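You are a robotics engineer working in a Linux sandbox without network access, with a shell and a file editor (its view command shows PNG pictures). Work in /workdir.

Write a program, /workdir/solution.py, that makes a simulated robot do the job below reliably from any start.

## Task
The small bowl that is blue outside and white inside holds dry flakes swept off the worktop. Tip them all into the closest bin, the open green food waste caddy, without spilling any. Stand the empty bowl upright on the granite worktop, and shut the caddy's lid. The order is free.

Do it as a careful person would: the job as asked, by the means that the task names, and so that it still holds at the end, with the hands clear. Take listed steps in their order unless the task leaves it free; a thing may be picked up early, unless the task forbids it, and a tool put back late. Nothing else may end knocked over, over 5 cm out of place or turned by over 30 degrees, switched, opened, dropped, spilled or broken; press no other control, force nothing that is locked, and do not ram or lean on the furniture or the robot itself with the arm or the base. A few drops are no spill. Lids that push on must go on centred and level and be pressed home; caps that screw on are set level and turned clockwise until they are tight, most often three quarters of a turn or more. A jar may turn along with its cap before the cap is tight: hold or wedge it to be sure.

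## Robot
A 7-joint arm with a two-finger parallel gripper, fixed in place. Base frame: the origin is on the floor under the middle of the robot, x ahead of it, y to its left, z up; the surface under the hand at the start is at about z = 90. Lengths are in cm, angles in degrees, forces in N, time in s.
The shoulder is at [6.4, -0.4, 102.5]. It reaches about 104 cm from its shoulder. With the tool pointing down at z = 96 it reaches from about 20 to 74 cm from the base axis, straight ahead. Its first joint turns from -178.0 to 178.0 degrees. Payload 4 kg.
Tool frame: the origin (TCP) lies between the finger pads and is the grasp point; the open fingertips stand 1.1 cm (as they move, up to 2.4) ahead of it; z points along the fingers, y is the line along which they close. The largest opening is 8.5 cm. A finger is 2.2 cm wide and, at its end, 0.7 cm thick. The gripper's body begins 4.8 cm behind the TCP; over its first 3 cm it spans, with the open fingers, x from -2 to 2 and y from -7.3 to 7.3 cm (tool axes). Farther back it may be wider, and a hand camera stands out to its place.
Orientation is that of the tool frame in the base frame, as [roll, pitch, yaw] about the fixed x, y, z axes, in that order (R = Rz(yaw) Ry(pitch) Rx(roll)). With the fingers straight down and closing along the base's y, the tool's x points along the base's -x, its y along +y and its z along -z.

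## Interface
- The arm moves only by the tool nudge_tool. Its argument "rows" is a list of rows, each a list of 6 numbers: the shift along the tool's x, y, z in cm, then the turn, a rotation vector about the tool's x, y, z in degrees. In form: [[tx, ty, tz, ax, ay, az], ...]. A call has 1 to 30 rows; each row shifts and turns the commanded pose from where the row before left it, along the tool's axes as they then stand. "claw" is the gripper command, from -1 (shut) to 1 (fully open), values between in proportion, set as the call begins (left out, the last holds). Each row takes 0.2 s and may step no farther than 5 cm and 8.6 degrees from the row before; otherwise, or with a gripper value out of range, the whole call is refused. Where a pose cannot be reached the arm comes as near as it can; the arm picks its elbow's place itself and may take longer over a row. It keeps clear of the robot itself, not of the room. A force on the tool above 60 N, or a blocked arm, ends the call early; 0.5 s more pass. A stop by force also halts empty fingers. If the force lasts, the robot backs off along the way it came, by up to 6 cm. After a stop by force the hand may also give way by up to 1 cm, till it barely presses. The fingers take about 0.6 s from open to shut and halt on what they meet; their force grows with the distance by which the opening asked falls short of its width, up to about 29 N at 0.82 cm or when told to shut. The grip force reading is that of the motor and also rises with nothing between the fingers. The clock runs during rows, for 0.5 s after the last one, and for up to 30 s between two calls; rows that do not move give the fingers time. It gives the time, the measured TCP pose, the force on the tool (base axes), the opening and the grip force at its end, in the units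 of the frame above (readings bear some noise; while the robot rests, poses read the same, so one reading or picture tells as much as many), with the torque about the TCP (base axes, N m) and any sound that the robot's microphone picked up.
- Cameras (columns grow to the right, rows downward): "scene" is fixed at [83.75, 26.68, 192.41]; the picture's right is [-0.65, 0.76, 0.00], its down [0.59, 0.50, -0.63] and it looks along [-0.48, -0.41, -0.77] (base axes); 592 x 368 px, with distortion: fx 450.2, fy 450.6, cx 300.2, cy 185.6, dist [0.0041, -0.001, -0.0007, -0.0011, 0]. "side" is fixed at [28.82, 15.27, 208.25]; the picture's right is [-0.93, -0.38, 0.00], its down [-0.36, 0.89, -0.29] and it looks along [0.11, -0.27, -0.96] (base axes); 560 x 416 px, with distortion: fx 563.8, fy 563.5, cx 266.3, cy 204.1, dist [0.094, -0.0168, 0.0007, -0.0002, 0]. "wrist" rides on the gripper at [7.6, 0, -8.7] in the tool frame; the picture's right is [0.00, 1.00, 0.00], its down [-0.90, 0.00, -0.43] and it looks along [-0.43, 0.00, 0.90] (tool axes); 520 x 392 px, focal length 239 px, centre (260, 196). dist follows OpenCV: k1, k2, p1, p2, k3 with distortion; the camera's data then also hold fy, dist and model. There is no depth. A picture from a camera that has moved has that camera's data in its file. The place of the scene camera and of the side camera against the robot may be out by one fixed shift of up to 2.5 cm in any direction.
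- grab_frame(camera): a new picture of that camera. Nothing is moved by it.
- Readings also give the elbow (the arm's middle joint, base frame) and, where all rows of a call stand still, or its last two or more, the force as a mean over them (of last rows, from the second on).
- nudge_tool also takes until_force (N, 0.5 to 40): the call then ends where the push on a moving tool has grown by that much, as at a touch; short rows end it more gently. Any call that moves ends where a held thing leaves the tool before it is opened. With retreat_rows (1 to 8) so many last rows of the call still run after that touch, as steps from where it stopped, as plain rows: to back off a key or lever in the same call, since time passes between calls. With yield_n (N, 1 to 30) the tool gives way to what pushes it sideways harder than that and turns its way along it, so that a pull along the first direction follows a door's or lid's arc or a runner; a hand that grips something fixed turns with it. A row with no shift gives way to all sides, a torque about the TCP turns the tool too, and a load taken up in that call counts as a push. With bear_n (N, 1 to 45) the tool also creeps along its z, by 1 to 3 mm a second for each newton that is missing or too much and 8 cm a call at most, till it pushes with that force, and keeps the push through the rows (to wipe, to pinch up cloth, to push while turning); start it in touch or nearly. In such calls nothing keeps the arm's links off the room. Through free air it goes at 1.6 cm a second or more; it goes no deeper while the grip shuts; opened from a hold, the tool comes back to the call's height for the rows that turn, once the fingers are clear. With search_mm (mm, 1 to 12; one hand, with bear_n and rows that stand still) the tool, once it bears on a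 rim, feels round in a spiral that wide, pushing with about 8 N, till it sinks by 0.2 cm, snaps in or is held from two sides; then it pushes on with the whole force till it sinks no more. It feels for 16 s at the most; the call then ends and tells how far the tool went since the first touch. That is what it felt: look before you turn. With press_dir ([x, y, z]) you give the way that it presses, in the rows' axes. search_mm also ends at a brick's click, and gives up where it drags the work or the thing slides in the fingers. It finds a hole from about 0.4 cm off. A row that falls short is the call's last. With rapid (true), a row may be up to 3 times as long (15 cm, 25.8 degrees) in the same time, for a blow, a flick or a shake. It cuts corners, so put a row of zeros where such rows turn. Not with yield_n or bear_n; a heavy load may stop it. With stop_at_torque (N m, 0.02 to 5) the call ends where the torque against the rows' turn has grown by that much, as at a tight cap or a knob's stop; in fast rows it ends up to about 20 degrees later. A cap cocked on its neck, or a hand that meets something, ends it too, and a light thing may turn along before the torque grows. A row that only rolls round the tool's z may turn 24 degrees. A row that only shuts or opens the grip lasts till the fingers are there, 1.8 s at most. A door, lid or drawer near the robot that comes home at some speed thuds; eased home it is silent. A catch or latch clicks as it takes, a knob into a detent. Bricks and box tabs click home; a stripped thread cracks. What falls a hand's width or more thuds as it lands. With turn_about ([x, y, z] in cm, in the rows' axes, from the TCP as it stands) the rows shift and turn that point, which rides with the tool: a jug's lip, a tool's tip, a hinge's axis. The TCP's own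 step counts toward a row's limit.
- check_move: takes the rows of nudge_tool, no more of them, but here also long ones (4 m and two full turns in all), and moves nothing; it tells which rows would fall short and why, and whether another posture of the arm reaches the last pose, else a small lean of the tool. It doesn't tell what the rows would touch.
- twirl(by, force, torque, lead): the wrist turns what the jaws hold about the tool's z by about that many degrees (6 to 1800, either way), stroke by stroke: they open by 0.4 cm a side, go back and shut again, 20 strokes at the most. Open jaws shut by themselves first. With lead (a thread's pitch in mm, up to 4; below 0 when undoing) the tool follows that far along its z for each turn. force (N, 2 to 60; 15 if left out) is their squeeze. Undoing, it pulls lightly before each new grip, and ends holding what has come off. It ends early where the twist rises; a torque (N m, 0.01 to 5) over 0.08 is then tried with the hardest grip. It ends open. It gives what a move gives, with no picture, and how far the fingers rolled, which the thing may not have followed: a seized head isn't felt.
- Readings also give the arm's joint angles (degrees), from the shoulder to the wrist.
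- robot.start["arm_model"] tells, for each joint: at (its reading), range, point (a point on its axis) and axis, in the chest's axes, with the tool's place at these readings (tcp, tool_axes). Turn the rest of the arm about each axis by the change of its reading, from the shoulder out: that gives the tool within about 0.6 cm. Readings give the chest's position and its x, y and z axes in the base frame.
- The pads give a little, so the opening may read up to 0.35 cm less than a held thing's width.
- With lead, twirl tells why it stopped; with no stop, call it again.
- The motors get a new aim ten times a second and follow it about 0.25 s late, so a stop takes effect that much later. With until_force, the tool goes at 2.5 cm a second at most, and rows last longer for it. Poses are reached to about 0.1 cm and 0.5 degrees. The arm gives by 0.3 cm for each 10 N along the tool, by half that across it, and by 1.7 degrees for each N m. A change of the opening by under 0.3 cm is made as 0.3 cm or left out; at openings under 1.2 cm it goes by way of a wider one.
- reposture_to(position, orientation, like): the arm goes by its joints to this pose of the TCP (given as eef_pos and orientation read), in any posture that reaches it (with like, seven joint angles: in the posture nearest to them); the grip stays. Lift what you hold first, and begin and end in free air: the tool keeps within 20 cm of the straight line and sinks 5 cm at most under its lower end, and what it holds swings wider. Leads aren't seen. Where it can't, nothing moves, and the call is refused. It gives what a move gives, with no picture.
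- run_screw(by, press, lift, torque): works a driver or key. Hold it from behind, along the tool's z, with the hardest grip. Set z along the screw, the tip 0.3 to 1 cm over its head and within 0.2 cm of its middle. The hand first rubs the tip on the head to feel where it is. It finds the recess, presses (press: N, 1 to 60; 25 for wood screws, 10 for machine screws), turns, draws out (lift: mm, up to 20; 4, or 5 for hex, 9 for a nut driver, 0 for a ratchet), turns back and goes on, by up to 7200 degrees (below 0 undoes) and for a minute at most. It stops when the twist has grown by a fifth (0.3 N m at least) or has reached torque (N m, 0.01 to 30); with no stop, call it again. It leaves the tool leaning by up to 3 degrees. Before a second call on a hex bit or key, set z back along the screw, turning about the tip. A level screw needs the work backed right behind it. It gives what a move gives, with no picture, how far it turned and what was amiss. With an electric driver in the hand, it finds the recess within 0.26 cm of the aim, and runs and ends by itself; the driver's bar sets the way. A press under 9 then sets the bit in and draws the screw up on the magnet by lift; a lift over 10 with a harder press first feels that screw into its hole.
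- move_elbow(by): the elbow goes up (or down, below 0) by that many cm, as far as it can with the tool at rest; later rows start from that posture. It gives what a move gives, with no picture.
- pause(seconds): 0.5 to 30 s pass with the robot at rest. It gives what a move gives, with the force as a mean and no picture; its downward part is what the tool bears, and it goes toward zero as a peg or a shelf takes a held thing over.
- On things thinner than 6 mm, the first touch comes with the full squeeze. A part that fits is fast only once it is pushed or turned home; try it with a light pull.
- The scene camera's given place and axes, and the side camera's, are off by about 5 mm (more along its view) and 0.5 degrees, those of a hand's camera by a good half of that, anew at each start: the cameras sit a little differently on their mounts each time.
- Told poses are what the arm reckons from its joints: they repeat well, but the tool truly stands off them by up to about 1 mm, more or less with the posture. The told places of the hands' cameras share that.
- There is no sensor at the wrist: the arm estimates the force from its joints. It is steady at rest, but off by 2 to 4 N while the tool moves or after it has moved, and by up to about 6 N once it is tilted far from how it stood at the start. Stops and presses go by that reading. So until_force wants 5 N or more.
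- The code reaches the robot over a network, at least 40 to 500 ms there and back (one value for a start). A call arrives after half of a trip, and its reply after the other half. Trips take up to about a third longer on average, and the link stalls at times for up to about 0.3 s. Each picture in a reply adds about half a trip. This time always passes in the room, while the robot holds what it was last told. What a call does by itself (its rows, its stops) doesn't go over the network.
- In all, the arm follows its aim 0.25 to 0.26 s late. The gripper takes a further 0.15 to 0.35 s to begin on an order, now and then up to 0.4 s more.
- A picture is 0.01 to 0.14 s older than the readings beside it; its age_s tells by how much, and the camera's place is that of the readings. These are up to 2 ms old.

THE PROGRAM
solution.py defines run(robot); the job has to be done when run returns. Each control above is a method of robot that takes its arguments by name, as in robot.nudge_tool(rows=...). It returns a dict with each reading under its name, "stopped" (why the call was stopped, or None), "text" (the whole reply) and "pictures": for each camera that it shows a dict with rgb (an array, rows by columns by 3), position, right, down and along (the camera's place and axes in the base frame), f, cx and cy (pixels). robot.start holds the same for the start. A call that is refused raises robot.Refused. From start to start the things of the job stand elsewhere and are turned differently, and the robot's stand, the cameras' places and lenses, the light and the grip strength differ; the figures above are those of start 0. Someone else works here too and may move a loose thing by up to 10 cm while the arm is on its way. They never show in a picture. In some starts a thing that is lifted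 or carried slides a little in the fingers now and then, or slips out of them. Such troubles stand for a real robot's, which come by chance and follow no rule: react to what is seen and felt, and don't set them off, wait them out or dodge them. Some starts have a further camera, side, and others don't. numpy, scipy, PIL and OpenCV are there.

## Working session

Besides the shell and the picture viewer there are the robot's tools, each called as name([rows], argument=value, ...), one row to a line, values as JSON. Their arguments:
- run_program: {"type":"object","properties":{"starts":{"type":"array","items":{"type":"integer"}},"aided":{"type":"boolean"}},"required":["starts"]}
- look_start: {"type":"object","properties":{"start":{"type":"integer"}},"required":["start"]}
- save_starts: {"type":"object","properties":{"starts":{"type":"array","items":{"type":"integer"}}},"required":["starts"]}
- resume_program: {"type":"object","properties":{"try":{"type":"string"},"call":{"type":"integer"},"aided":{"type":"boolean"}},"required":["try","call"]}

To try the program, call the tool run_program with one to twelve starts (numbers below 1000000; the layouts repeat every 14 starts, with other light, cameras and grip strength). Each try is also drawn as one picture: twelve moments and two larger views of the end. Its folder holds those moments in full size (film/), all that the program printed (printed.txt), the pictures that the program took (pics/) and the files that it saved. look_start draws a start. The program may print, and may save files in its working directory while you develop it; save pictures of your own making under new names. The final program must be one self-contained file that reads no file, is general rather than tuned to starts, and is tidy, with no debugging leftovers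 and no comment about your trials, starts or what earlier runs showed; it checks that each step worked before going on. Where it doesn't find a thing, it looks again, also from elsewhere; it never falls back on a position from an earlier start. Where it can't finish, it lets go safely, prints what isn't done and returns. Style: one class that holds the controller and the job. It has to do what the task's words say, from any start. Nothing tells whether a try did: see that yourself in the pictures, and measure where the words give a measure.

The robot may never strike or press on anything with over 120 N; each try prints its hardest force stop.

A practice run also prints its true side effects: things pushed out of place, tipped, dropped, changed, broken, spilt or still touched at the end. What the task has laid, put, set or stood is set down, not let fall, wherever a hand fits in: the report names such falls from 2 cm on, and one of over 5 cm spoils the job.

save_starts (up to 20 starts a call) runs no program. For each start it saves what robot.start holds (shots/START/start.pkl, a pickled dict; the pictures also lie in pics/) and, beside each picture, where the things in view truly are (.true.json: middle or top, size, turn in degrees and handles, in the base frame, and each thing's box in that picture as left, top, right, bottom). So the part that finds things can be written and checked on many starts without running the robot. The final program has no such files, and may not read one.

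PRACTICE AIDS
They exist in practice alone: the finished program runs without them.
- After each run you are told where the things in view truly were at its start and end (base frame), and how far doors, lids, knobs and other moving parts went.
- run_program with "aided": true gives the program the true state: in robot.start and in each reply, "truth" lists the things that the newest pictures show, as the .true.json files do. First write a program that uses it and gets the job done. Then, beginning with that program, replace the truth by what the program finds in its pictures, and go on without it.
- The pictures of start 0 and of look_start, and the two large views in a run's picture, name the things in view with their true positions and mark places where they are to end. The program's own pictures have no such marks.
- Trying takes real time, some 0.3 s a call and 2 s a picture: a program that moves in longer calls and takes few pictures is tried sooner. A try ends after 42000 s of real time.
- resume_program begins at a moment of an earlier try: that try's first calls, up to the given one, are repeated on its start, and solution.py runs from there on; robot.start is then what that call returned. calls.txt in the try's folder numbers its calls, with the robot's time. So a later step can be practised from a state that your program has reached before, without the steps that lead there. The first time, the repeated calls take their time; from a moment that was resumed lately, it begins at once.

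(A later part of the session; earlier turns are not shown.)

```bash
cd /workdir && wc -l src/*.py && cat src/a_head.py src/b_arm.py
```

```text
  160 src/a_head.py
  232 src/b_arm.py
  154 src/c_see.py
  220 src/d_plan.py
  297 src/e_job.py
 1063 total
"""Tip the bowl's flakes into the caddy, stand the bowl on the worktop and shut the caddy.

The bowl and the caddy are found by laying their outlines over the pictures. Each move is
first played through on a model of the arm, which picks the grip, the side to pour from and
the way there. Lengths are in cm, angles in degrees and forces in N.
"""
import cv2
import numpy as np
from scipy.ndimage import map_coordinates
from scipy.spatial.transform import Rotation, Slerp

TIP, STAND, SHUT = "tip the flakes into the caddy", "stand the bowl on the worktop", "shut the caddy's lid"

X, Y, Z = np.eye(3)
WORKTOP = 90.0
CLUTTER_TOP = WORKTOP + 16.0        # clear glassware can't be seen, so travel stays above it

# The bowl's frame lies in the middle of its rim: z is up, x leads away from the fingers.
BOWL_RADIUS, INNER_RADIUS, BOWL_HEIGHT, FOOT_RADIUS = 7.45, 7.1, 6.8, 3.1
WALL_LEAN = 20.0
UP_THE_WALL = np.array([-np.sin(np.radians(WALL_LEAN)), 0, np.cos(np.radians(WALL_LEAN))])
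PINCH = np.array([-7.1, 0.0, -1.4])
RIM_OPENING = 4.0
FLAKE_AREA = 0.15                   # square cm; one flake shows as more

# The caddy's frame lies under its middle: z is up, x leads away from the hinge.
CADDY_HALF, CADDY_FOOT_HALF, CADDY_HEIGHT, CORNER = (9.5, 10.8), (7.4, 8.7), 18.8, 3.8
HINGE = np.array([-9.5, 0.0, 18.9])
LID_LENGTH, LID_THICKNESS, LID_OPEN, LID_AJAR = 20.2, 1.2, 108, 3
MOST_PRESS = 50.0

# Balls (x, y, z, radius) that cover the hand, in tool axes; the first two are the shut fingers.
HAND = np.array([
    [0, 0, 1.2, 1.3], [0, 0, -1, 1.7], [0, 2.6, -3.5, 2.3], [0, -2.6, -3.5, 2.3],
    [0, 4.6, -6.2, 2.6], [0, -4.6, -6.2, 2.6], [0, 0, -8.5, 4], [0, 0, -12.5, 4.3],
    [8.3, 0, -10.2, 2.7], [-5, 0, -10, 3], [5.5, 2.6, -15.5, 3], [5.5, -2.6, -15.5, 3],
    [0, 0, -17, 4.3], [0, 0, -22, 4.6], [0, 0, -26.5, 5.3]])
RADII = np.array([*HAND[:, 3], 6, 6, 7, 5.5, 5, 5, 5, 6])      # the hand's balls, then the arm's
MAST, MAST_RADIUS = np.array([-4.0, 15.0]), 7.0

# The bowl's way, and the choices that are open in planning it.
LIFT, SAG, POUR_TILT = 19.0, 3.0, 135.0
TILTS = np.linspace(0, POUR_TILT, 10)
GRIP_BOUNDS = dict(slant=(-42, 42), swivel=(-60, 60))
PICK_BOUNDS = dict(round=(-50, 75), lift_x=(-7, 1), lift_y=(-6, 6))
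CARRY_BOUNDS = dict(out_x=(-1, 0.6), out_y=(-0.9, 0.9), out_z=(0, 1), in_x=(-1, 0.6), in_y=(-0.9, 0.9),
                    in_z=(0, 1), sway=(-60, 60))
POUR_BOUNDS = dict(lip=(-65, 65), twist=(-80, 80), veer=(-25, 25), hover=(0, 12), gap=(3, 11),
                   aim_x=(-3, 3), aim_y=(-3, 3))
MOST_COST = 30.0


class Trouble(Exception):
    """A step of the job didn't work."""


def turn(axis, angle):
    """Rotation matrices about a unit axis, for any array of angles."""
    cross = np.cross(np.eye(3), axis)
    angle = np.radians(np.asarray(angle, float))[..., None, None]
    return np.eye(3) + np.sin(angle) * cross + (1 - np.cos(angle)) * (cross @ cross)


def apply(axes, vector):
    return (axes @ np.asarray(vector, float)[..., None])[..., 0]


def inverse(axes):
    return np.swapaxes(axes, -1, -2)


def vec(*parts):
    return np.stack(np.broadcast_arrays(*parts), -1).astype(float)


def length(vector):
    return np.sqrt(np.square(vector).sum(-1))


def bearing(vector):
    return np.degrees(np.arctan2(vector[..., 1], vector[..., 0]))


def lean(vector):
    """The angle between a vector and straight up."""
    return np.degrees(np.arctan2(length(vector[..., :2]), vector[..., 2]))


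def wrap(angle):
    return (angle + 180) % 360 - 180


def short_of(value, wanted):
    """A cost that grows from where a value falls below what is wanted."""
    return np.square(np.maximum(wanted - value, 0))


def too_near(distance, wanted):
    """A cost for too little room, which soars before things touch."""
    return short_of(distance, wanted) + 40 * short_of(distance, 1.2)


def slab_distance(points, middle, half, corner):
    """Signed distance from a box whose upright edges are rounded."""
    over = np.abs(points - middle) - half
    x, y, z = over[..., 0] + corner, over[..., 1] + corner, over[..., 2]
    side = np.hypot(np.maximum(x, 0), np.maximum(y, 0)) + np.minimum(np.maximum(x, y), 0) - corner
    return np.hypot(np.maximum(side, 0), np.maximum(z, 0)) + np.minimum(np.maximum(side, z), 0)


def ring(radius, height, count):
    return apply(turn(Z, np.arange(count) * 360 / count), [radius, 0, height])


def rounded_rectangle(half, corner, height):
    arcs = apply(turn(Z, 7.5 + 15 * np.arange(24)), [corner, 0, height])
    return arcs + np.sign(arcs) * [half[0] - corner, half[1] - corner, 0]


CADDY_SHAPE = np.concatenate([rounded_rectangle(CADDY_HALF, CORNER, CADDY_HEIGHT),
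                              rounded_rectangle(CADDY_FOOT_HALF, 3, 0)])
LID_SHAPE = np.concatenate([rounded_rectangle(CADDY_HALF, CORNER, z) for z in (0, LID_THICKNESS)]) - HINGE * X


def project(view, points):
    """The columns and rows at which a view shows these points."""
    local = (points - view["place"]) @ view["axes"].T
    x, y = np.moveaxis(local[..., :2] / np.maximum(local[..., 2:], 1), -1, 0)
    k1, k2, p1, p2, k3 = view["distortion"]
    r2 = np.minimum(x * x + y * y, 1)
    gain = 1 + r2 * (k1 + r2 * (k2 + r2 * k3)) + 2 * (p1 * y + p2 * x)
    return vec(x * gain + p2 * r2, y * gain + p1 * r2) * view["focal"] + view["centre"]


def scale(view, points):
    """Pixels to the cm at these points."""
    return view["focal"][0] / np.maximum((points - view["place"]) @ view["axes"][2], 1)


def sample(image, pixels):
    """An image's values between its pixels, and zero outside it."""
    return map_coordinates(image, [pixels[..., 1], pixels[..., 0]], output=float, order=1)


def silhouette(view, *solids):
    """The pixels that convex solids cover, each given by points on it."""
    mask = np.zeros(view["size"], np.uint8)
    for solid in solids:
        ahead = solid[(solid - view["place"]) @ view["axes"][2] > 1]
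        if len(ahead) > 2:
            outline = cv2.convexHull(np.round(16 * project(view, ahead)).astype(np.int32))
            cv2.fillConvexPoly(mask, outline, 1, shift=4)
    return mask.view(bool)


def grow(mask, pixels):
    disc = cv2.getStructuringElement(cv2.MORPH_ELLIPSE, (2 * pixels + 1,) * 2)
    return cv2.dilate(mask.astype(np.uint8), disc) > 0


class CaddyJob:
    """The arm's controller, its eyes and the job."""

    def __init__(self, robot):
        self.robot = robot
        self.reading = robot.start
        self.model = {key: np.array(value, float) for key, value in robot.start["arm_model"].items()}
        self.chest = np.array(robot.start["chest position"])
        self.random = np.random.default_rng(0)
        self.camera_shifts = {name: np.zeros(3) for name in robot.start["pictures"]}
        self.caddy = None       # x, y and bearing of the caddy's frame
        self.lid = LID_OPEN
        self.bowl = None        # middle of the rim, where the bowl stands or last stood
        self.grip = None        # the tool's place and axes in the frame of the held bowl
        self.first_grip = None  # the same before any slide
        self.plan = {}          # the choices that make up the bowl's way
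        self.clicked = False
        self.to_do = {TIP, STAND, SHUT}

    # ---- The model of the arm ----

    def pose(self):
        axes = Rotation.from_euler("xyz", self.reading["orientation"], degrees=True).as_matrix()
        return np.array(self.reading["eef_pos"]), axes

    def joints(self):
        return np.array(self.reading["joint angles"])

    def forward(self, joints):
        """The tool's place and axes, and each joint's place and axis, at these joint angles."""
        axes = np.broadcast_to(np.eye(3), joints.shape[:-1] + (3, 3))
        place, last, hubs, spindles = self.chest, np.zeros(3), [], []
        for i, (point, axis) in enumerate(zip(self.model["point"], self.model["axis"])):
            place, last = place + axes @ (point - last), point
            hubs.append(place)
            spindles.append(axes @ axis)
            axes = axes @ turn(axis / length(axis), joints[..., i] - self.model["at"][i])
        return (place + axes @ (self.model["tcp"] - last), axes @ self.model["tool_axes"].T,
                np.stack(hubs, -2), np.stack(spindles, -2))

    def settle(self, joints, place, axes, steps):
        """Joint angles that bring the tool to a pose with the least motion, as the arm does it."""
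        for _ in range(steps):
            tcp, now, hubs, spindles = self.forward(joints)
            rates = np.concatenate([np.cross(spindles, tcp[..., None, :] - hubs) / 30, spindles], -1)
            miss = np.concatenate([(place - tcp) / 30, np.cross(now, axes, axis=-2).sum(-1) / 2], -1)
            push = np.linalg.solve(inverse(rates) @ rates + 1e-3 * np.eye(6), miss[..., None])
            joints = joints + np.clip(np.degrees(rates @ push)[..., 0], -40, 40)
        return joints

    def posture(self, place, axes, swivel):
        """Joint angles for a pose, with the elbow swivelled from the top."""
        points = self.model["point"]
        upper, fore = length(points[3] - points[1]), length(points[5] - points[3])
        reach = place - length(self.model["tcp"] - points[5]) * axes[..., 2] - self.chest - points[1]
        span = length(reach)
        spread = np.degrees(np.arccos(np.clip((upper**2 + span**2 - fore**2) / (2 * upper * span), -1, 0.999)))
        elbow = apply(turn(Z, bearing(reach)) @ turn(Y, lean(reach)) @ turn(Z, swivel) @ turn(Y, -spread), upper * Z)
        behind = (elbow * reach)[..., :2].sum(-1) < 0
        q1, q2 = wrap(bearing(elbow) + 180 * behind), np.where(behind, -1, 1) * lean(elbow)
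        frame = turn(Z, q1) @ turn(Y, q2)
        forearm = apply(inverse(frame), reach - elbow)
        q3, q4 = -bearing(forearm), lean(forearm)
        hand = inverse(frame @ turn(Z, -q3) @ turn(Y, q4)) @ axes
        q5, q6, q7 = -bearing(hand[..., 2]), lean(hand[..., 2]), bearing(hand[..., 2, :])
        return self.settle(vec(q1, q2, q3, q4, q5, q6, q7), place, axes, 3)

    def follow(self, joints, places, axes):
        """The joint angles along each of many paths of the tool."""
        path = [np.broadcast_to(joints, (len(places), 7))]
        for k in range(places.shape[1]):
            path.append(self.settle(path[-1], places[:, k], axes[:, k], 2))
        return np.stack(path[1:], 1)

    def body(self, joints):
        """The middles of the balls that cover the hand and the arm."""
        tcp, axes, hubs, _ = self.forward(joints)
        shoulder, elbow, wrist = (hubs[..., i:i + 1, :] for i in (1, 3, 5))
        balls = [tcp[..., None, :] + HAND[:, :3] @ inverse(axes),
                 shoulder + np.linspace(0.55, 1, 3)[:, None] * (elbow - shoulder),
                 elbow + np.linspace(0.2, 1, 5)[:, None] * (wrist - elbow)]
        return np.concatenate(balls, -2)

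    # ---- The model of the room ----

    @staticmethod
    def caddy_frame(caddy):
        return np.array([caddy[0], caddy[1], WORKTOP]), turn(Z, caddy[2])

    def caddy_distance(self, points, lid=None):
        """Distance from the caddy, its handle and its lid; a given lid angle may swing down from there."""
        place, axes = self.caddy_frame(self.caddy)
        local = (points - place) @ axes
        x, y, z = np.moveaxis(local - HINGE, -1, 0)
        angle = np.radians(self.lid) if lid is None else np.minimum(np.abs(np.arctan2(z, x)), np.radians(lid))
        on_lid = vec(x * np.cos(angle) + z * np.sin(angle), y, z * np.cos(angle) - x * np.sin(angle))
        half_lid = np.array([LID_LENGTH / 2, CADDY_HALF[1], LID_THICKNESS / 2])
        return np.minimum.reduce([
            slab_distance(local, CADDY_HEIGHT / 2 * Z, [*CADDY_HALF, CADDY_HEIGHT / 2], CORNER),
            slab_distance(local, [-6.3, 0, 15.5], [6.9, 11.7, 1.2], 1.0),
            slab_distance(on_lid, half_lid * [1, 0, 1], half_lid, CORNER)])

    def strain(self, joints, balls):
        """A cost for postures near the joints' ends or near the robot's own mast and column."""
        low, high = self.model["range"].T
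        ends = short_of(np.minimum(joints - low, high - joints), 14).sum(-1) / 25
        stretch = short_of(joints[..., 3], 28) / 80
        mast = (length(balls[..., :2] - MAST) - RADII).min(-1) - MAST_RADIUS
        column = length(balls[..., :10, :2] - self.model["point"][0, :2]).min(-1)
        return ends + stretch + short_of(mast, 3) + short_of(column, 20) / 4

    def path_cost(self, joints, places, axes):
        """What it costs the arm to run these paths, its joint angles and the balls that it sweeps."""
        path = self.follow(joints, places, axes)
        balls = self.body(path)
        miss = length(balls[..., :len(HAND), :] - places[..., None, :] - HAND[:, :3] @ inverse(axes))
        steps = np.abs(np.diff(path, axis=1)).max(-1)
        cost = (self.strain(path, balls).max(1) + 10 * short_of(0.3, miss.max((1, 2)))
                + short_of(20, steps.max(1)) / 100 + steps.sum(1) / 400)
        return cost, path, balls

    def search(self, cost, bounds, count=200, rounds=8, near=None):
        """The cheapest choice within named bounds, and its cost, by breeding random choices."""
        low, high = np.array([np.ravel(ends) for ends in bounds.values()], float).T
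        choices, costs = np.empty((0, len(low))), np.empty(0)
        fresh = vec(*(near[key] for key in bounds)) if near else self.random.uniform(low, high, (3 * count, len(low)))
        for spread in np.geomspace(0.12 if near else 0.25, 0.025, rounds):
            choices = np.concatenate([choices, fresh])
            costs = np.concatenate([costs, cost(dict(zip(bounds, fresh.T)))])
            best = np.argsort(costs)[:max(4, int(count * spread / 2))]
            choices, costs = choices[best], costs[best]
            noise = self.random.normal(size=(count, len(low))) * (self.random.random((count, len(low))) < 0.5)
            fresh = np.clip(self.random.choice(choices, count) + spread * (high - low) * noise, low, high)
        return dict(zip(bounds, choices[:1].T)), costs[0]

    # ---- Moving ----

    def nudge(self, rows, **options):
        self.reading = self.robot.nudge_tool(rows=np.asarray(rows, float).tolist(), **options)
        self.clicked |= "click" in str(self.reading.get("heard"))

    def set_opening(self, opening):
        self.nudge(np.zeros((1, 6)), claw=float(np.clip(opening / 4.25 - 1, -1, 1)))

    def move(self, places, axes, pace=1.0, **options):
        """Run the tool smoothly through these poses. Tells whether it got to the last one."""
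        here, now = self.pose()
        places = np.vstack([here, places])
        turns = Rotation.from_matrix(np.concatenate([now[None], np.reshape(axes, (-1, 3, 3))]))
        angles = np.degrees((turns[:-1].inv() * turns[1:]).magnitude())
        spans = np.maximum(length(np.diff(places, axis=0)) / 4, angles / 7) / pace
        marks = np.concatenate([[0], np.cumsum(spans + 1e-6)])
        stages = np.linspace(0, marks[-1], int(marks[-1] / 26) + 2)
        for begin, end in zip(stages, stages[1:]):
            ranks = np.arange(1, np.ceil(end - begin) + 3)
            speeds = np.minimum(np.minimum(ranks, ranks[::-1]), 3)
            at = np.minimum(begin + (end - begin) * np.cumsum([0, *speeds]) / speeds.sum(), marks[-1])
            way = vec(*(np.interp(at, marks, column) for column in places.T))
            held = Slerp(marks, turns)(at)
            self.nudge(np.hstack([held[:-1].inv().apply(np.diff(way, axis=0)),
                                  (held[:-1].inv() * held[1:]).as_rotvec(degrees=True)]), **options)
            if self.reading["stopped"] or length(self.pose()[0] - way[-1]) > 1.5:
                return False
        return (turns[-1].inv() * Rotation.from_matrix(self.pose()[1])).magnitude() < np.radians(5)

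    def shift(self, offset, pace=1.0, **options):
        place, axes = self.pose()
        return self.move(place + offset, axes, pace, **options)

    def free_air_cost(self, balls, room=5):
        near = (self.caddy_distance(balls) - RADII).min(-1)
        return short_of(near, room) / 2 + short_of((balls[..., 2] - RADII).min(-1), CLUTTER_TOP + 2) / 2

    def back_off(self, room=5):
        """Take the empty hand straight out into free air."""
        place, axes = self.pose()

        def cost(c):
            offset = vec(c["x"], c["y"], c["z"])
            places = place + np.linspace(0.1, 1, 8)[:, None] * offset[:, None]
            arm, _, balls = self.path_cost(self.joints(), places, np.broadcast_to(axes, places.shape + (3,)))
            near = self.free_air_cost(balls, room)
            return arm / 4 + near.max(1) + near.mean(1) + 2 * near[:, -1] + length(offset) / 10

        c, _ = self.search(cost, dict(x=(-10, 10), y=(-10, 10), z=(0, 15)), 100)
        offset = vec(c["x"], c["y"], c["z"])[0]
        if length(offset) > 1:
            self.shift(offset)

    def travel(self, goal):
        """Take the empty hand by its joints to a posture, round the caddy and over the clutter."""
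        begin = self.joints()
        share = np.linspace(0, 1, 37)
        bends = np.stack([np.interp(share, [0, 1 / 3, 2 / 3, 1], peak) for peak in np.eye(4)[1:3]], -1)

        def paths(c):
            detours = vec(*c.values()).reshape(-1, 2, 7)
            return begin + share[:, None] * (goal - begin) + bends @ (60 * detours * np.abs(detours))

        def trouble(path):
            balls = self.body(path)
            return self.free_air_cost(balls) + self.strain(path, balls) / 2

        def cost(c):
            path = paths(c)
            near = trouble(path)
            return near.max(1) + 4 * near.mean(1) + length(np.diff(path, axis=1)).sum(1) / 100

        bounds = {i: (-1, 1) for i in range(14)}
        path = paths(dict.fromkeys(bounds, np.zeros(1)))[0]
        allowed = trouble(path)[[0, -1]].max()
        stops = [36] if np.abs(goal - begin).max() < 50 else [12, 24, 36]
        if trouble(path).max() > allowed + 0.3:
            path, stops = paths(self.search(cost, bounds, 120)[0])[0], [12, 24, 36]
        if trouble(path).max() > max(allowed + 1, 6):
            return False
        for last, stop in zip([0] + stops, stops):
            places, axes, _, _ = self.forward(path[last + 1:stop + 1])
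            try:
                self.reading = self.robot.reposture_to(
                    position=places[-1].tolist(), like=path[stop].tolist(),
                    orientation=Rotation.from_matrix(axes[-1]).as_euler("xyz", degrees=True).tolist())
            except self.robot.Refused:
                if not self.move(places, axes):
                    return False
            if self.reading["stopped"]:
                return False
        return length(self.body(self.joints()) - self.body(goal)).max() < 4

    def travel_cost(self, joints):
        return length((joints - self.joints()) * [1, 1, 1, 1, 0.7, 1, 0.5]) / 150
```

```bash
cd /workdir && cat src/c_see.py
```

```text
    # ---- Seeing ----

    def look(self, *cameras):
        """New views from these cameras, or from all."""
        return [self.read_picture(name, self.robot.grab_frame(camera=name)["pictures"][name])
                for name in cameras or self.camera_shifts]

    def read_picture(self, name, picture):
        """A view: the camera's data and maps of the colours, of plain patches and of what the robot doesn't hide."""
        soft = cv2.GaussianBlur(np.asarray(picture["rgb"], np.float32), (0, 0), 0.8) + 15
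        red, green, blue = np.moveaxis(soft, -1, 0)
        view = dict(name=name, size=red.shape, place=picture["position"] + self.camera_shifts[name],
                    axes=np.array([picture["right"], picture["down"], picture["along"]]),
                    focal=vec(picture["f"], picture.get("fy", picture["f"])),
                    centre=vec(picture["cx"], picture["cy"]) - 0.5, distortion=picture.get("dist", np.zeros(5)),
                    green=green > 1.1 * np.maximum(red, blue), blue=(blue > 1.4 * red) & (blue > 1.15 * green),
                    amber=(red > 1.6 * blue) & (red > 1.1 * green) & (green > 1.15 * blue))
        edges = np.hypot(*np.gradient(np.log(soft.mean(-1)))) > (0.027 if name == "wrist" else 0.04)
        busy = (edges & ~grow(view["amber"], 4)) | view["green"] | view["blue"]
        _, labels, stats, _ = cv2.connectedComponentsWithStats(busy.astype(np.uint8))
        busy &= stats[labels, cv2.CC_STAT_AREA] > 40
        view["plain"] = cv2.distanceTransform((~busy).astype(np.uint8), cv2.DIST_L2, 5)
        view["shown"] = ~silhouette(view, *self.robot_solids(name))
        return view

    def robot_solids(self, camera):
        """The parts of the robot that may come between a camera and the worktop."""
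        place, axes = self.pose()
        gap = self.reading["opening"] / 2
        tip = [[1.4, gap - 0.5, 2.8], [1.4, gap + 1.3, 2.8], [1.4, gap - 0.5, -2], [1.4, gap + 2.2, -2]]
        link = [[1.9, gap - 0.5, -2.4], [1.9, gap + 2.8, -2.4], [1.9, gap / 2, -6], [1.9, gap + 5, -6]]
        place = place - gap**2 / 15 * axes[:, 2]
        solids = [place + np.concatenate([np.multiply(part, [face, side, 1]) for face in (-1, 1)]) @ axes.T
                  for part in (tip, link) for side in (-1, 1)]
        if camera != "wrist":
            ball = np.concatenate([ring(1, 0, 8), ring(0.6, 0.85, 6), ring(0.6, -0.85, 6)])
            balls = self.body(self.joints())[:, None] + (RADII[:, None, None] + 1) * ball
            solids += [*balls, *np.concatenate([balls[len(HAND) + 1:], balls[len(HAND):-1]], 1)]
        return solids

    def caddy_solids(self, caddy, lid):
        place, axes = self.caddy_frame(caddy)
        return place + CADDY_SHAPE @ axes.T, place + (HINGE + LID_SHAPE @ turn(Y, lid)) @ axes.T

    def green_match(self, views):
        """A measure, up to 1, of how well a caddy with its lid at some angle covers the green in these views."""
        cases = []
        for view in views:
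            shown = view["shown"]
            if self.grip is not None:
                middle, frame = self.held_bowl()
                shown = shown & ~silhouette(view, middle + 1.1 * self.bowl_shell() @ frame.T)
            cases.append((view, view["green"] & shown, ~view["green"] & shown))
        greens = np.array([np.count_nonzero(green) for _, green, _ in cases])
        weights = 1 / (greens + 5000)

        def match(caddy, lid):
            counts = []
            solids = self.caddy_solids(caddy, lid)
            for view, green, other in cases:
                covered = silhouette(view, *solids)
                counts.append([np.count_nonzero(covered & green), np.count_nonzero(covered & other)])
            hits, misses = weights @ counts
            return hits / (weights @ greens + misses / 2 + 0.02)

        return match

    def fit_caddy(self, views, guess, reach, swing, count=40, rounds=10):
        """The caddy's best place within reach of a guess, and its match."""
        match = self.green_match(views)
        spans = dict(x=reach, y=reach, turned=swing)
        c, price = self.search(lambda c: [-match(guess + step, self.lid) for step in vec(*c.values())],
                               {key: (-span, span) for key, span in spans.items()}, count, rounds,
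                               near=dict.fromkeys(spans, np.zeros(1)))
        return guess + vec(*c.values())[0], -price

    @staticmethod
    def rim_match(view, middles, frames, band):
        """A measure, up to 1, of how well a view shows an edge along a rim with a plain band inside it."""
        rim, inner = (project(view, middles[..., None, :] + ring(radius, 0, 60) @ inverse(frames))
                      for radius in (INNER_RADIUS, INNER_RADIUS - band))
        width = length(rim - inner) + 1e-6
        fits = np.minimum(sample(view["plain"], inner) / width, 1) - np.minimum(sample(view["plain"], rim) / width, 1)
        shown = sample(view["shown"], rim) * sample(view["shown"] & ~view["green"], inner)
        return (fits * shown).sum(-1) / (0.8 * shown.sum(-1) + 12)

    def spot_caddy(self, views):
        """The caddy's place from these views alone, and its match."""
        match = self.green_match(views)
        places = [vec(x, y, 0) for x in range(35, 96, 6) for y in range(-66, 67, 6)]
        place = max(places, key=lambda place: match(place, self.lid))
        found = [self.fit_caddy(views, place + turned * Z, 18, 45, 24, 7) for turned in range(0, 360, 60)]
        return self.fit_caddy(views, max(found, key=lambda fit: fit[1])[0], 8, 25)

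    def align_camera(self, view):
        """Correct a fixed camera's place by the caddy, whose own place is known."""
        def cost(c):
            return [length(shift)**2 / 2000 - self.green_match([dict(view, place=view["place"] + shift)])(self.caddy, self.lid)
                    for shift in vec(*c.values())]

        c, price = self.search(cost, dict.fromkeys("xyz", (-3.5, 3.5)), 30)
        if -price > 0.75:
            self.camera_shifts[view["name"]] += vec(*c.values())[0]

    def fit_bowl(self, view, guess, reach):
        """The middle of the standing bowl's rim within reach of a guess, and its match."""
        span = np.linspace(-reach, reach, 3 * reach + 1)
        places = guess + vec(span[:, None], span, 0).reshape(-1, 3)
        place = places[self.rim_match(view, places, np.eye(3), 2).argmax()]
        c, price = self.search(lambda c: (c["z"] / 4)**2 - self.rim_match(view, place + vec(*c.values()), np.eye(3), 1),
                               dict.fromkeys("xyz", (-1.5, 1.5)), 80)
        return place + vec(c["x"], c["y"], 0)[0], -price

    def fit_held_bowl(self, view, grip):
        """The grip that a view of the hand's camera shows, if it began as this one, and its match."""
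        place, axes = self.pose()
        base = axes @ grip[1].T
        wall = turn(Y, -WALL_LEAN)

        def poses(c):
            frames = base @ turn(Y, c["sag"]) @ turn(wall[:, 0], c["slew"])
            pinch = place + apply(base, PINCH - grip[0] + vec(c["x"], c["y"], 0))
            return pinch - apply(frames, PINCH + c["slide"][:, None] * wall[:, 2]), frames

        def cost(band):
            return lambda c: (c["x"] / 4)**2 + (c["y"] / 12)**2 - self.rim_match(view, *poses(c), band)

        bounds = dict(sag=(-25, 45), slew=(-40, 40), slide=(-1, 4), x=(-1.5, 1.5), y=(-3, 3))
        found = [self.search(cost(2), bounds, 150, 8, near)[0] for near in (None, None, dict.fromkeys(bounds, np.zeros(1)))]
        c, price = min((self.search(cost(0.8), bounds, 150, 12, near) for near in found), key=lambda fit: fit[1])
        middle, frame = (part[0] for part in poses(c))
        frame = frame @ turn(Z, bearing((middle - place) @ frame) - bearing(-grip[0]))
        return ((place - middle) @ frame, frame.T @ axes), -price

    @staticmethod
    def flake_area(view, middle, frame=np.eye(3)):
        """How many square cm of flakes a view shows through the bowl's mouth."""
        mouth = silhouette(view, middle + ring(INNER_RADIUS - 0.7, 0, 24) @ frame.T)
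        return np.count_nonzero(mouth & view["amber"]) / scale(view, middle - 5 * frame[:, 2])**2

    def spot_bowls(self, view):
        """The places within the arm's reach that look most like the bowl in this view, each after its score."""
        places = vec(np.arange(25, 100, 0.8)[:, None], np.arange(-80, 80, 0.8), WORKTOP + BOWL_HEIGHT).reshape(-1, 3)
        places = places[(length(places - self.chest) < 105) & (self.caddy_distance(places) > 3)]
        matches = self.rim_match(view, places, np.eye(3), 2)
        found = []
        for _ in range(4):
            place, match = self.fit_bowl(view, places[matches.argmax()], 1)
            matches[length(places - place) < 8] = -1
            blue = np.count_nonzero(silhouette(view, place + 1.1 * self.bowl_shell()) & view["blue"])
            signs = min(self.flake_area(view, place) / 4, 1) + min(blue / scale(view, place)**2 / 4, 1)
            found.append((match * (1 + signs / 2), place))
        return found
```

```bash
cd /workdir && cat src/d_plan.py
```

```text
    # ---- Planning the bowl's way ----

    @staticmethod
    def rim_grip(side, slant):
        """The tool's place and axes in the bowl's frame when it pinches the wall under the rim."""
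        wall = turn(Y, 180 - WALL_LEAN + np.abs(slant) / 12)
        axes = wall @ turn(Z, np.where(side < 0, -90, 90)) @ turn(Y, slant)
        return PINCH + (1 - np.abs(slant) / 55)[..., None] * wall[..., 2] - axes[..., 2], axes

    @staticmethod
    def tool_path(middles, frames, grip):
        """The tool's poses for these poses of the bowl."""
        return middles + apply(frames, grip[0][..., None, :]), frames @ grip[1][..., None, :, :]

    def held_bowl(self):
        """The middle of the held bowl's rim, and its axes."""
        place, axes = self.pose()
        frame = axes @ self.grip[1].T
        return place - frame @ self.grip[0], frame

    @staticmethod
    def bowl_shell():
        return np.concatenate([ring(BOWL_RADIUS, 0, 16), ring(6.2, -3.5, 10), ring(FOOT_RADIUS, -BOWL_HEIGHT, 6)])

    @staticmethod
    def carry_path(c, begin, end, heading, swing):
        """A level bowl's poses on a curve from one place to another, while it swings round."""
        share = np.linspace(0, 1, 17)
        bulge = 4 * share * (1 - share) * vec(np.minimum(length(end - begin) / 20, 1))
        out, home = (vec(c[key + "x"], c[key + "y"], c[key + "z"])[..., None] for key in ("out_", "in_"))
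        detour = 30 * bulge[:, None] * ((1 - share) * out * np.abs(out) + share * home * np.abs(home))
        middles = begin[..., None] + share * (end - begin)[..., None] + detour
        return inverse(middles), turn(Z, vec(heading) + share * vec(wrap(swing)) + bulge * vec(c["sway"]))

    def tilt_path(self, c, tilts=TILTS):
        """The bowl's poses while it tilts with its lip over the caddy's mouth."""
        share = np.minimum(tilts / POUR_TILT, 1)
        toward = turn(Z, vec(c["heading"] + c["lip"]) + share * (vec(c["twist"]) + 4 * (1 - share) * vec(c["veer"])))
        tilted = toward @ turn(Y, tilts)
        hang = -((self.bowl_shell() - BOWL_RADIUS * X) @ inverse(turn(Y, tilts)))[..., 2].min(-1)
        height = hang + vec(c["gap"]) + vec(c["hover"]) * np.maximum(1 - tilts / 80, 0)
        aim = vec(self.caddy[0] + c["aim_x"], self.caddy[1] + c["aim_y"], WORKTOP + CADDY_HEIGHT)
        lips = aim[:, None] + height[..., None] * Z - toward[..., 0]
        return lips - BOWL_RADIUS * tilted[..., 0], tilted @ turn(Z, -vec(c["lip"]))

    def lift_path(self, c):
        """The bowl's poses from where it stands up to the height of travel."""
        share = np.linspace(0, 1, 5)
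        spot = self.bowl + vec(c.get("spot_x", 0), c.get("spot_y", 0), 0)
        middles = spot[..., None, :] + share[:, None] * vec(c["lift_x"], c["lift_y"], LIFT)[:, None]
        return middles, turn(Z, vec(bearing(self.bowl - self.chest) + c["round"]) + 0 * share)

    def hover_pose(self, c):
        return [part[:, 0] for part in self.tilt_path(c, TILTS[:1])]

    def path_to_caddy(self, c, middle, frame):
        heading = bearing(frame[..., 0])
        return self.carry_path(c, middle, self.hover_pose(c)[0], heading, c["heading"] - heading)

    def laden_cost(self, joints, middles, frames, grip, high=slice(None)):
        """The cost of taking the bowl along these poses; the high ones have to clear the clutter."""
        cost, path, balls = self.path_cost(joints, *self.tool_path(middles, frames, grip))
        shell = middles[..., None, :] + self.bowl_shell() @ inverse(frames)
        near = (self.caddy_distance(balls) - RADII).min(1)
        lowest = np.minimum((balls[..., 2] - RADII).min(-1), shell[..., 2].min(-1))[:, high].min(1)
        sag = SAG * np.maximum(frames[:, high, 2:, 2:], 0) * Z
        return (cost + too_near(near[:, :len(HAND)].min(1), 3.5) + too_near(near[:, len(HAND):].min(1), 5) / 2
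                + 2 * too_near(self.caddy_distance(shell[:, high]).min((1, 2)), 3)
                + short_of(self.caddy_distance(shell[:, high, 16:] - sag).min((1, 2)), 2.5) / 2
                + too_near(lowest - CLUTTER_TOP + 1, 2.5)
                + length(np.diff(middles, axis=1)).sum(1) / 50), path, balls

    @staticmethod
    def style_cost(c):
        """A cost for pouring from high up, off the mouth's middle or near the fingers."""
        return ((c["lip"] / 50)**2 + (c["twist"] / 100)**2 + (c["veer"] / 50)**2
                + (c["hover"] / 15)**2 + ((c["gap"] - 3) / 4)**2 + (c["aim_x"]**2 + c["aim_y"]**2) / 6)

    def hover_posture(self, c):
        places, axes = self.tool_path(*self.tilt_path(c, TILTS[:1]), self.rim_grip(c["side"], c["slant"]))
        return self.posture(places[:, 0], axes[:, 0], c["swivel"])

    def pour_cost(self, c):
        grip = self.rim_grip(c["side"], c["slant"])
        cost = self.laden_cost(self.hover_posture(c), *self.tilt_path(c), grip)[0]
        return cost + self.style_cost(c) + (c["slant"] / 28)**2

    def way_back(self, c, middle, frame):
        """The bowl's poses from this one back to where it stands."""
        middles, frames = self.lift_path(c)
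        heading = bearing(frames[:, -1, :, 0])
        carry = self.carry_path(c, middles[:, -1], middle, heading, bearing(frame[..., 0]) - heading)
        return [np.concatenate([low[:, :-1], high], 1)[:, ::-1] for low, high in zip((middles, frames), carry)]

    def landing_cost(self, c, joints, middles, frames, grip):
        """The cost of a way back, and the arm's path. The hand should come low only on the robot's side of the bowl."""
        cost, path, balls = self.laden_cost(joints, middles, frames, grip, slice(2, -4))
        hand = balls[:, -1] - middles[:, -1:]
        depth = np.clip(CLUTTER_TOP - balls[:, -1, :, 2] + RADII, 0, 5)
        outside = np.maximum(length(hand[..., :2]) + RADII - BOWL_RADIUS, 0)
        beyond = np.clip((hand[..., 0] + RADII + 8) / 8, 0.1, 3)
        rising = self.caddy_distance(middles[:, -4:, None] + self.bowl_shell()).min((1, 2))
        return (cost + (depth * outside * beyond).max(1) / 20 + short_of(rising, 2.5)
                + too_near((balls[:, -1, 2:, 2] - RADII[2:]).min(1) - WORKTOP, 2)
                + (c["lift_x"]**2 + c["lift_y"]**2) / 40 + (c["sway"] / 80)**2), path

    def fetch(self, c):
        """The cost of the pick and the carry, and the posture over the bowl that they begin from."""
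        way = self.way_back(c, *self.hover_pose(c))
        cost, path = self.landing_cost(c, self.hover_posture(c), *way, self.rim_grip(c["side"], c["slant"]))
        return cost + self.travel_cost(path[:, -5]), path[:, -5]

    def plan_job(self):
        """A grip, a way to the caddy and a way to pour that suit the arm together."""
        pours = [self.search(self.pour_cost, dict(side=(side, side), heading=(heading, heading + 60),
                                                  **GRIP_BOUNDS, **POUR_BOUNDS), 200, 10)
                 for side in (-1, 1) for heading in range(-210, 150, 60)]
        plans = []
        for pour, price in sorted(pours, key=lambda found: found[1]):
            if plans and price + 1.5 > min(found[1] for found in plans):
                break
            fixed = {key: (value, value) for key, value in pour.items()}
            draft, _ = self.search(lambda c: self.fetch(c)[0], dict(**fixed, **PICK_BOUNDS, **CARRY_BOUNDS))
            bounds = dict(side=fixed["side"], heading=(pour["heading"] - 40, pour["heading"] + 40),
                          **GRIP_BOUNDS, **POUR_BOUNDS, **PICK_BOUNDS, **CARRY_BOUNDS)
            plans.append(self.search(lambda c: self.pour_cost(c) + self.fetch(c)[0], bounds, 150, 12, near=draft))
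        return min(plans, key=lambda found: found[1])

    def revise_plan(self, cost, bounds):
        """Fit these choices of the plan to how things stand now."""
        c, price = self.search(cost, bounds, 120, 8, near={key: self.plan.get(key, [0]) for key in bounds})
        if price > 8:
            c, price = min((c, price), self.search(cost, bounds, 300, 14), key=lambda found: found[1])
        self.plan.update(c)
        return price

    def route_to_caddy(self):
        """The held bowl's poses from where it is to where the pouring begins."""
        held = self.held_bowl()

        def cost(c):
            way = [np.concatenate(parts, 1) for parts in zip(self.path_to_caddy(c, *held), self.tilt_path(c))]
            return self.laden_cost(self.joints(), *way, self.grip, slice(2, None))[0] + self.style_cost(c)

        heading = self.plan["heading"]
        if self.revise_plan(cost, dict(heading=(heading - 70, heading + 70), **POUR_BOUNDS, **CARRY_BOUNDS)) > MOST_COST:
            raise Trouble("the arm can't pour with this grip")
        return [part[0] for part in self.path_to_caddy(self.plan, *held)]

    def route_back(self):
        """The held bowl's poses from where it is to just over its place on the worktop."""
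        held = self.held_bowl()

        def cost(c):
            aside = (c["spot_x"]**2 + c["spot_y"]**2) / 3
            return aside + self.landing_cost(c, self.joints(), *self.way_back(c, *held), self.grip)[0]

        self.revise_plan(cost, dict(spot_x=(-2, 2), spot_y=(-5, 5), **PICK_BOUNDS, **CARRY_BOUNDS))
        return [part[0, :-1] for part in self.way_back(self.plan, *held)]

    # ---- Planning the work on the lid ----

    def plan_lid_stroke(self, angles, along, across, most_lean):
        """A posture and the tool's poses that lead the shut fingertips on the lid through these angles."""
        place, frame = self.caddy_frame(self.caddy)

        def stroke(c):
            spot = vec(c["along"], c["across"], LID_THICKNESS + HAND[0, 3])[:, None]
            tips = place + (HINGE + apply(turn(Y, -angles), spot)) @ frame.T
            axes = turn(Z, c["toward"]) @ turn(Y, 180 - c["lean"]) @ turn(Z, c["roll"])
            places = tips - apply(axes, HAND[0, :3])[:, None]
            joints = self.posture(places[:, 0], axes, c["swivel"])
            return joints, places, np.repeat(axes[:, None], len(angles), 1)

        def cost(c):
            joints, places, axes = stroke(c)
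            total, _, balls = self.path_cost(joints, places, axes)
            near = self.caddy_distance(balls, np.minimum(angles, self.lid)[:, None]) - RADII
            return (total + short_of(near[:, 0].min(1), 3.5) + 3 * short_of(near[:, :, 2:6].min((1, 2)), 1.2)
                    + short_of(near[:, :, 6:].min((1, 2)), 3) + self.travel_cost(joints)
                    + short_of((balls[..., 2] - RADII).min((1, 2)), CLUTTER_TOP + 2)
                    + (c["across"] / across)**2 / 3 + (c["lean"] / most_lean)**2 / 2)

        bounds = dict(along=along, across=(-across, across), toward=(-180, 180), lean=(0, most_lean),
                      roll=(-200, 200), swivel=(-45, 45))
        c, price = self.search(cost, bounds, 300)
        if price > MOST_COST:
            raise Trouble("the arm can't get at the lid")
        return [part[0] for part in stroke(c)]

    # ---- Planning a view ----

    def plan_view(self, points):
        """A posture in which the hand's camera sees all these points, clear of the fingers."""
        picture = self.robot.start["pictures"]["wrist"]
        first = Rotation.from_euler("xyz", self.robot.start["orientation"], degrees=True).as_matrix()
        lens = (picture["position"] - np.array(self.robot.start["eef_pos"])) @ first
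        optics = np.array([picture["right"], picture["down"], picture["along"]]) @ first
        middle = (points.min(0) + points.max(0)) / 2

        def stance(c):
            axes = turn(Z, c["toward"]) @ turn(Y, 180 - c["lean"]) @ turn(Z, c["roll"]) @ turn(Y, 7)
            eye = middle - c["distance"][:, None] * apply(axes @ turn(Y, -7), Z)
            return self.posture(eye - axes @ lens, axes, c["swivel"])

        def cost(c):
            joints = stance(c)
            tcp, axes, _, _ = self.forward(joints)
            seen = ((points - tcp[:, None]) @ axes - lens) @ optics.T
            across, down = np.moveaxis(seen[..., :2] / np.maximum(seen[..., 2:], 5), -1, 0)
            inside = np.minimum(1.0 - np.abs(across), 0.42 - np.abs(down + 0.32)).min(1)
            balls = self.body(joints)
            return (100 * short_of(inside, 0) + 2 * self.free_air_cost(balls, 9)
                    + self.strain(joints, balls) + self.travel_cost(joints)
                    + c["distance"] / 30 + ((c["lean"] - 35) / 20)**2)

        bounds = dict(toward=(-120, 120), lean=(15, 60), roll=(-200, 200), distance=(30, 70), swivel=(-40, 40))
        return stance(self.search(cost, bounds, 300)[0])[0]
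```

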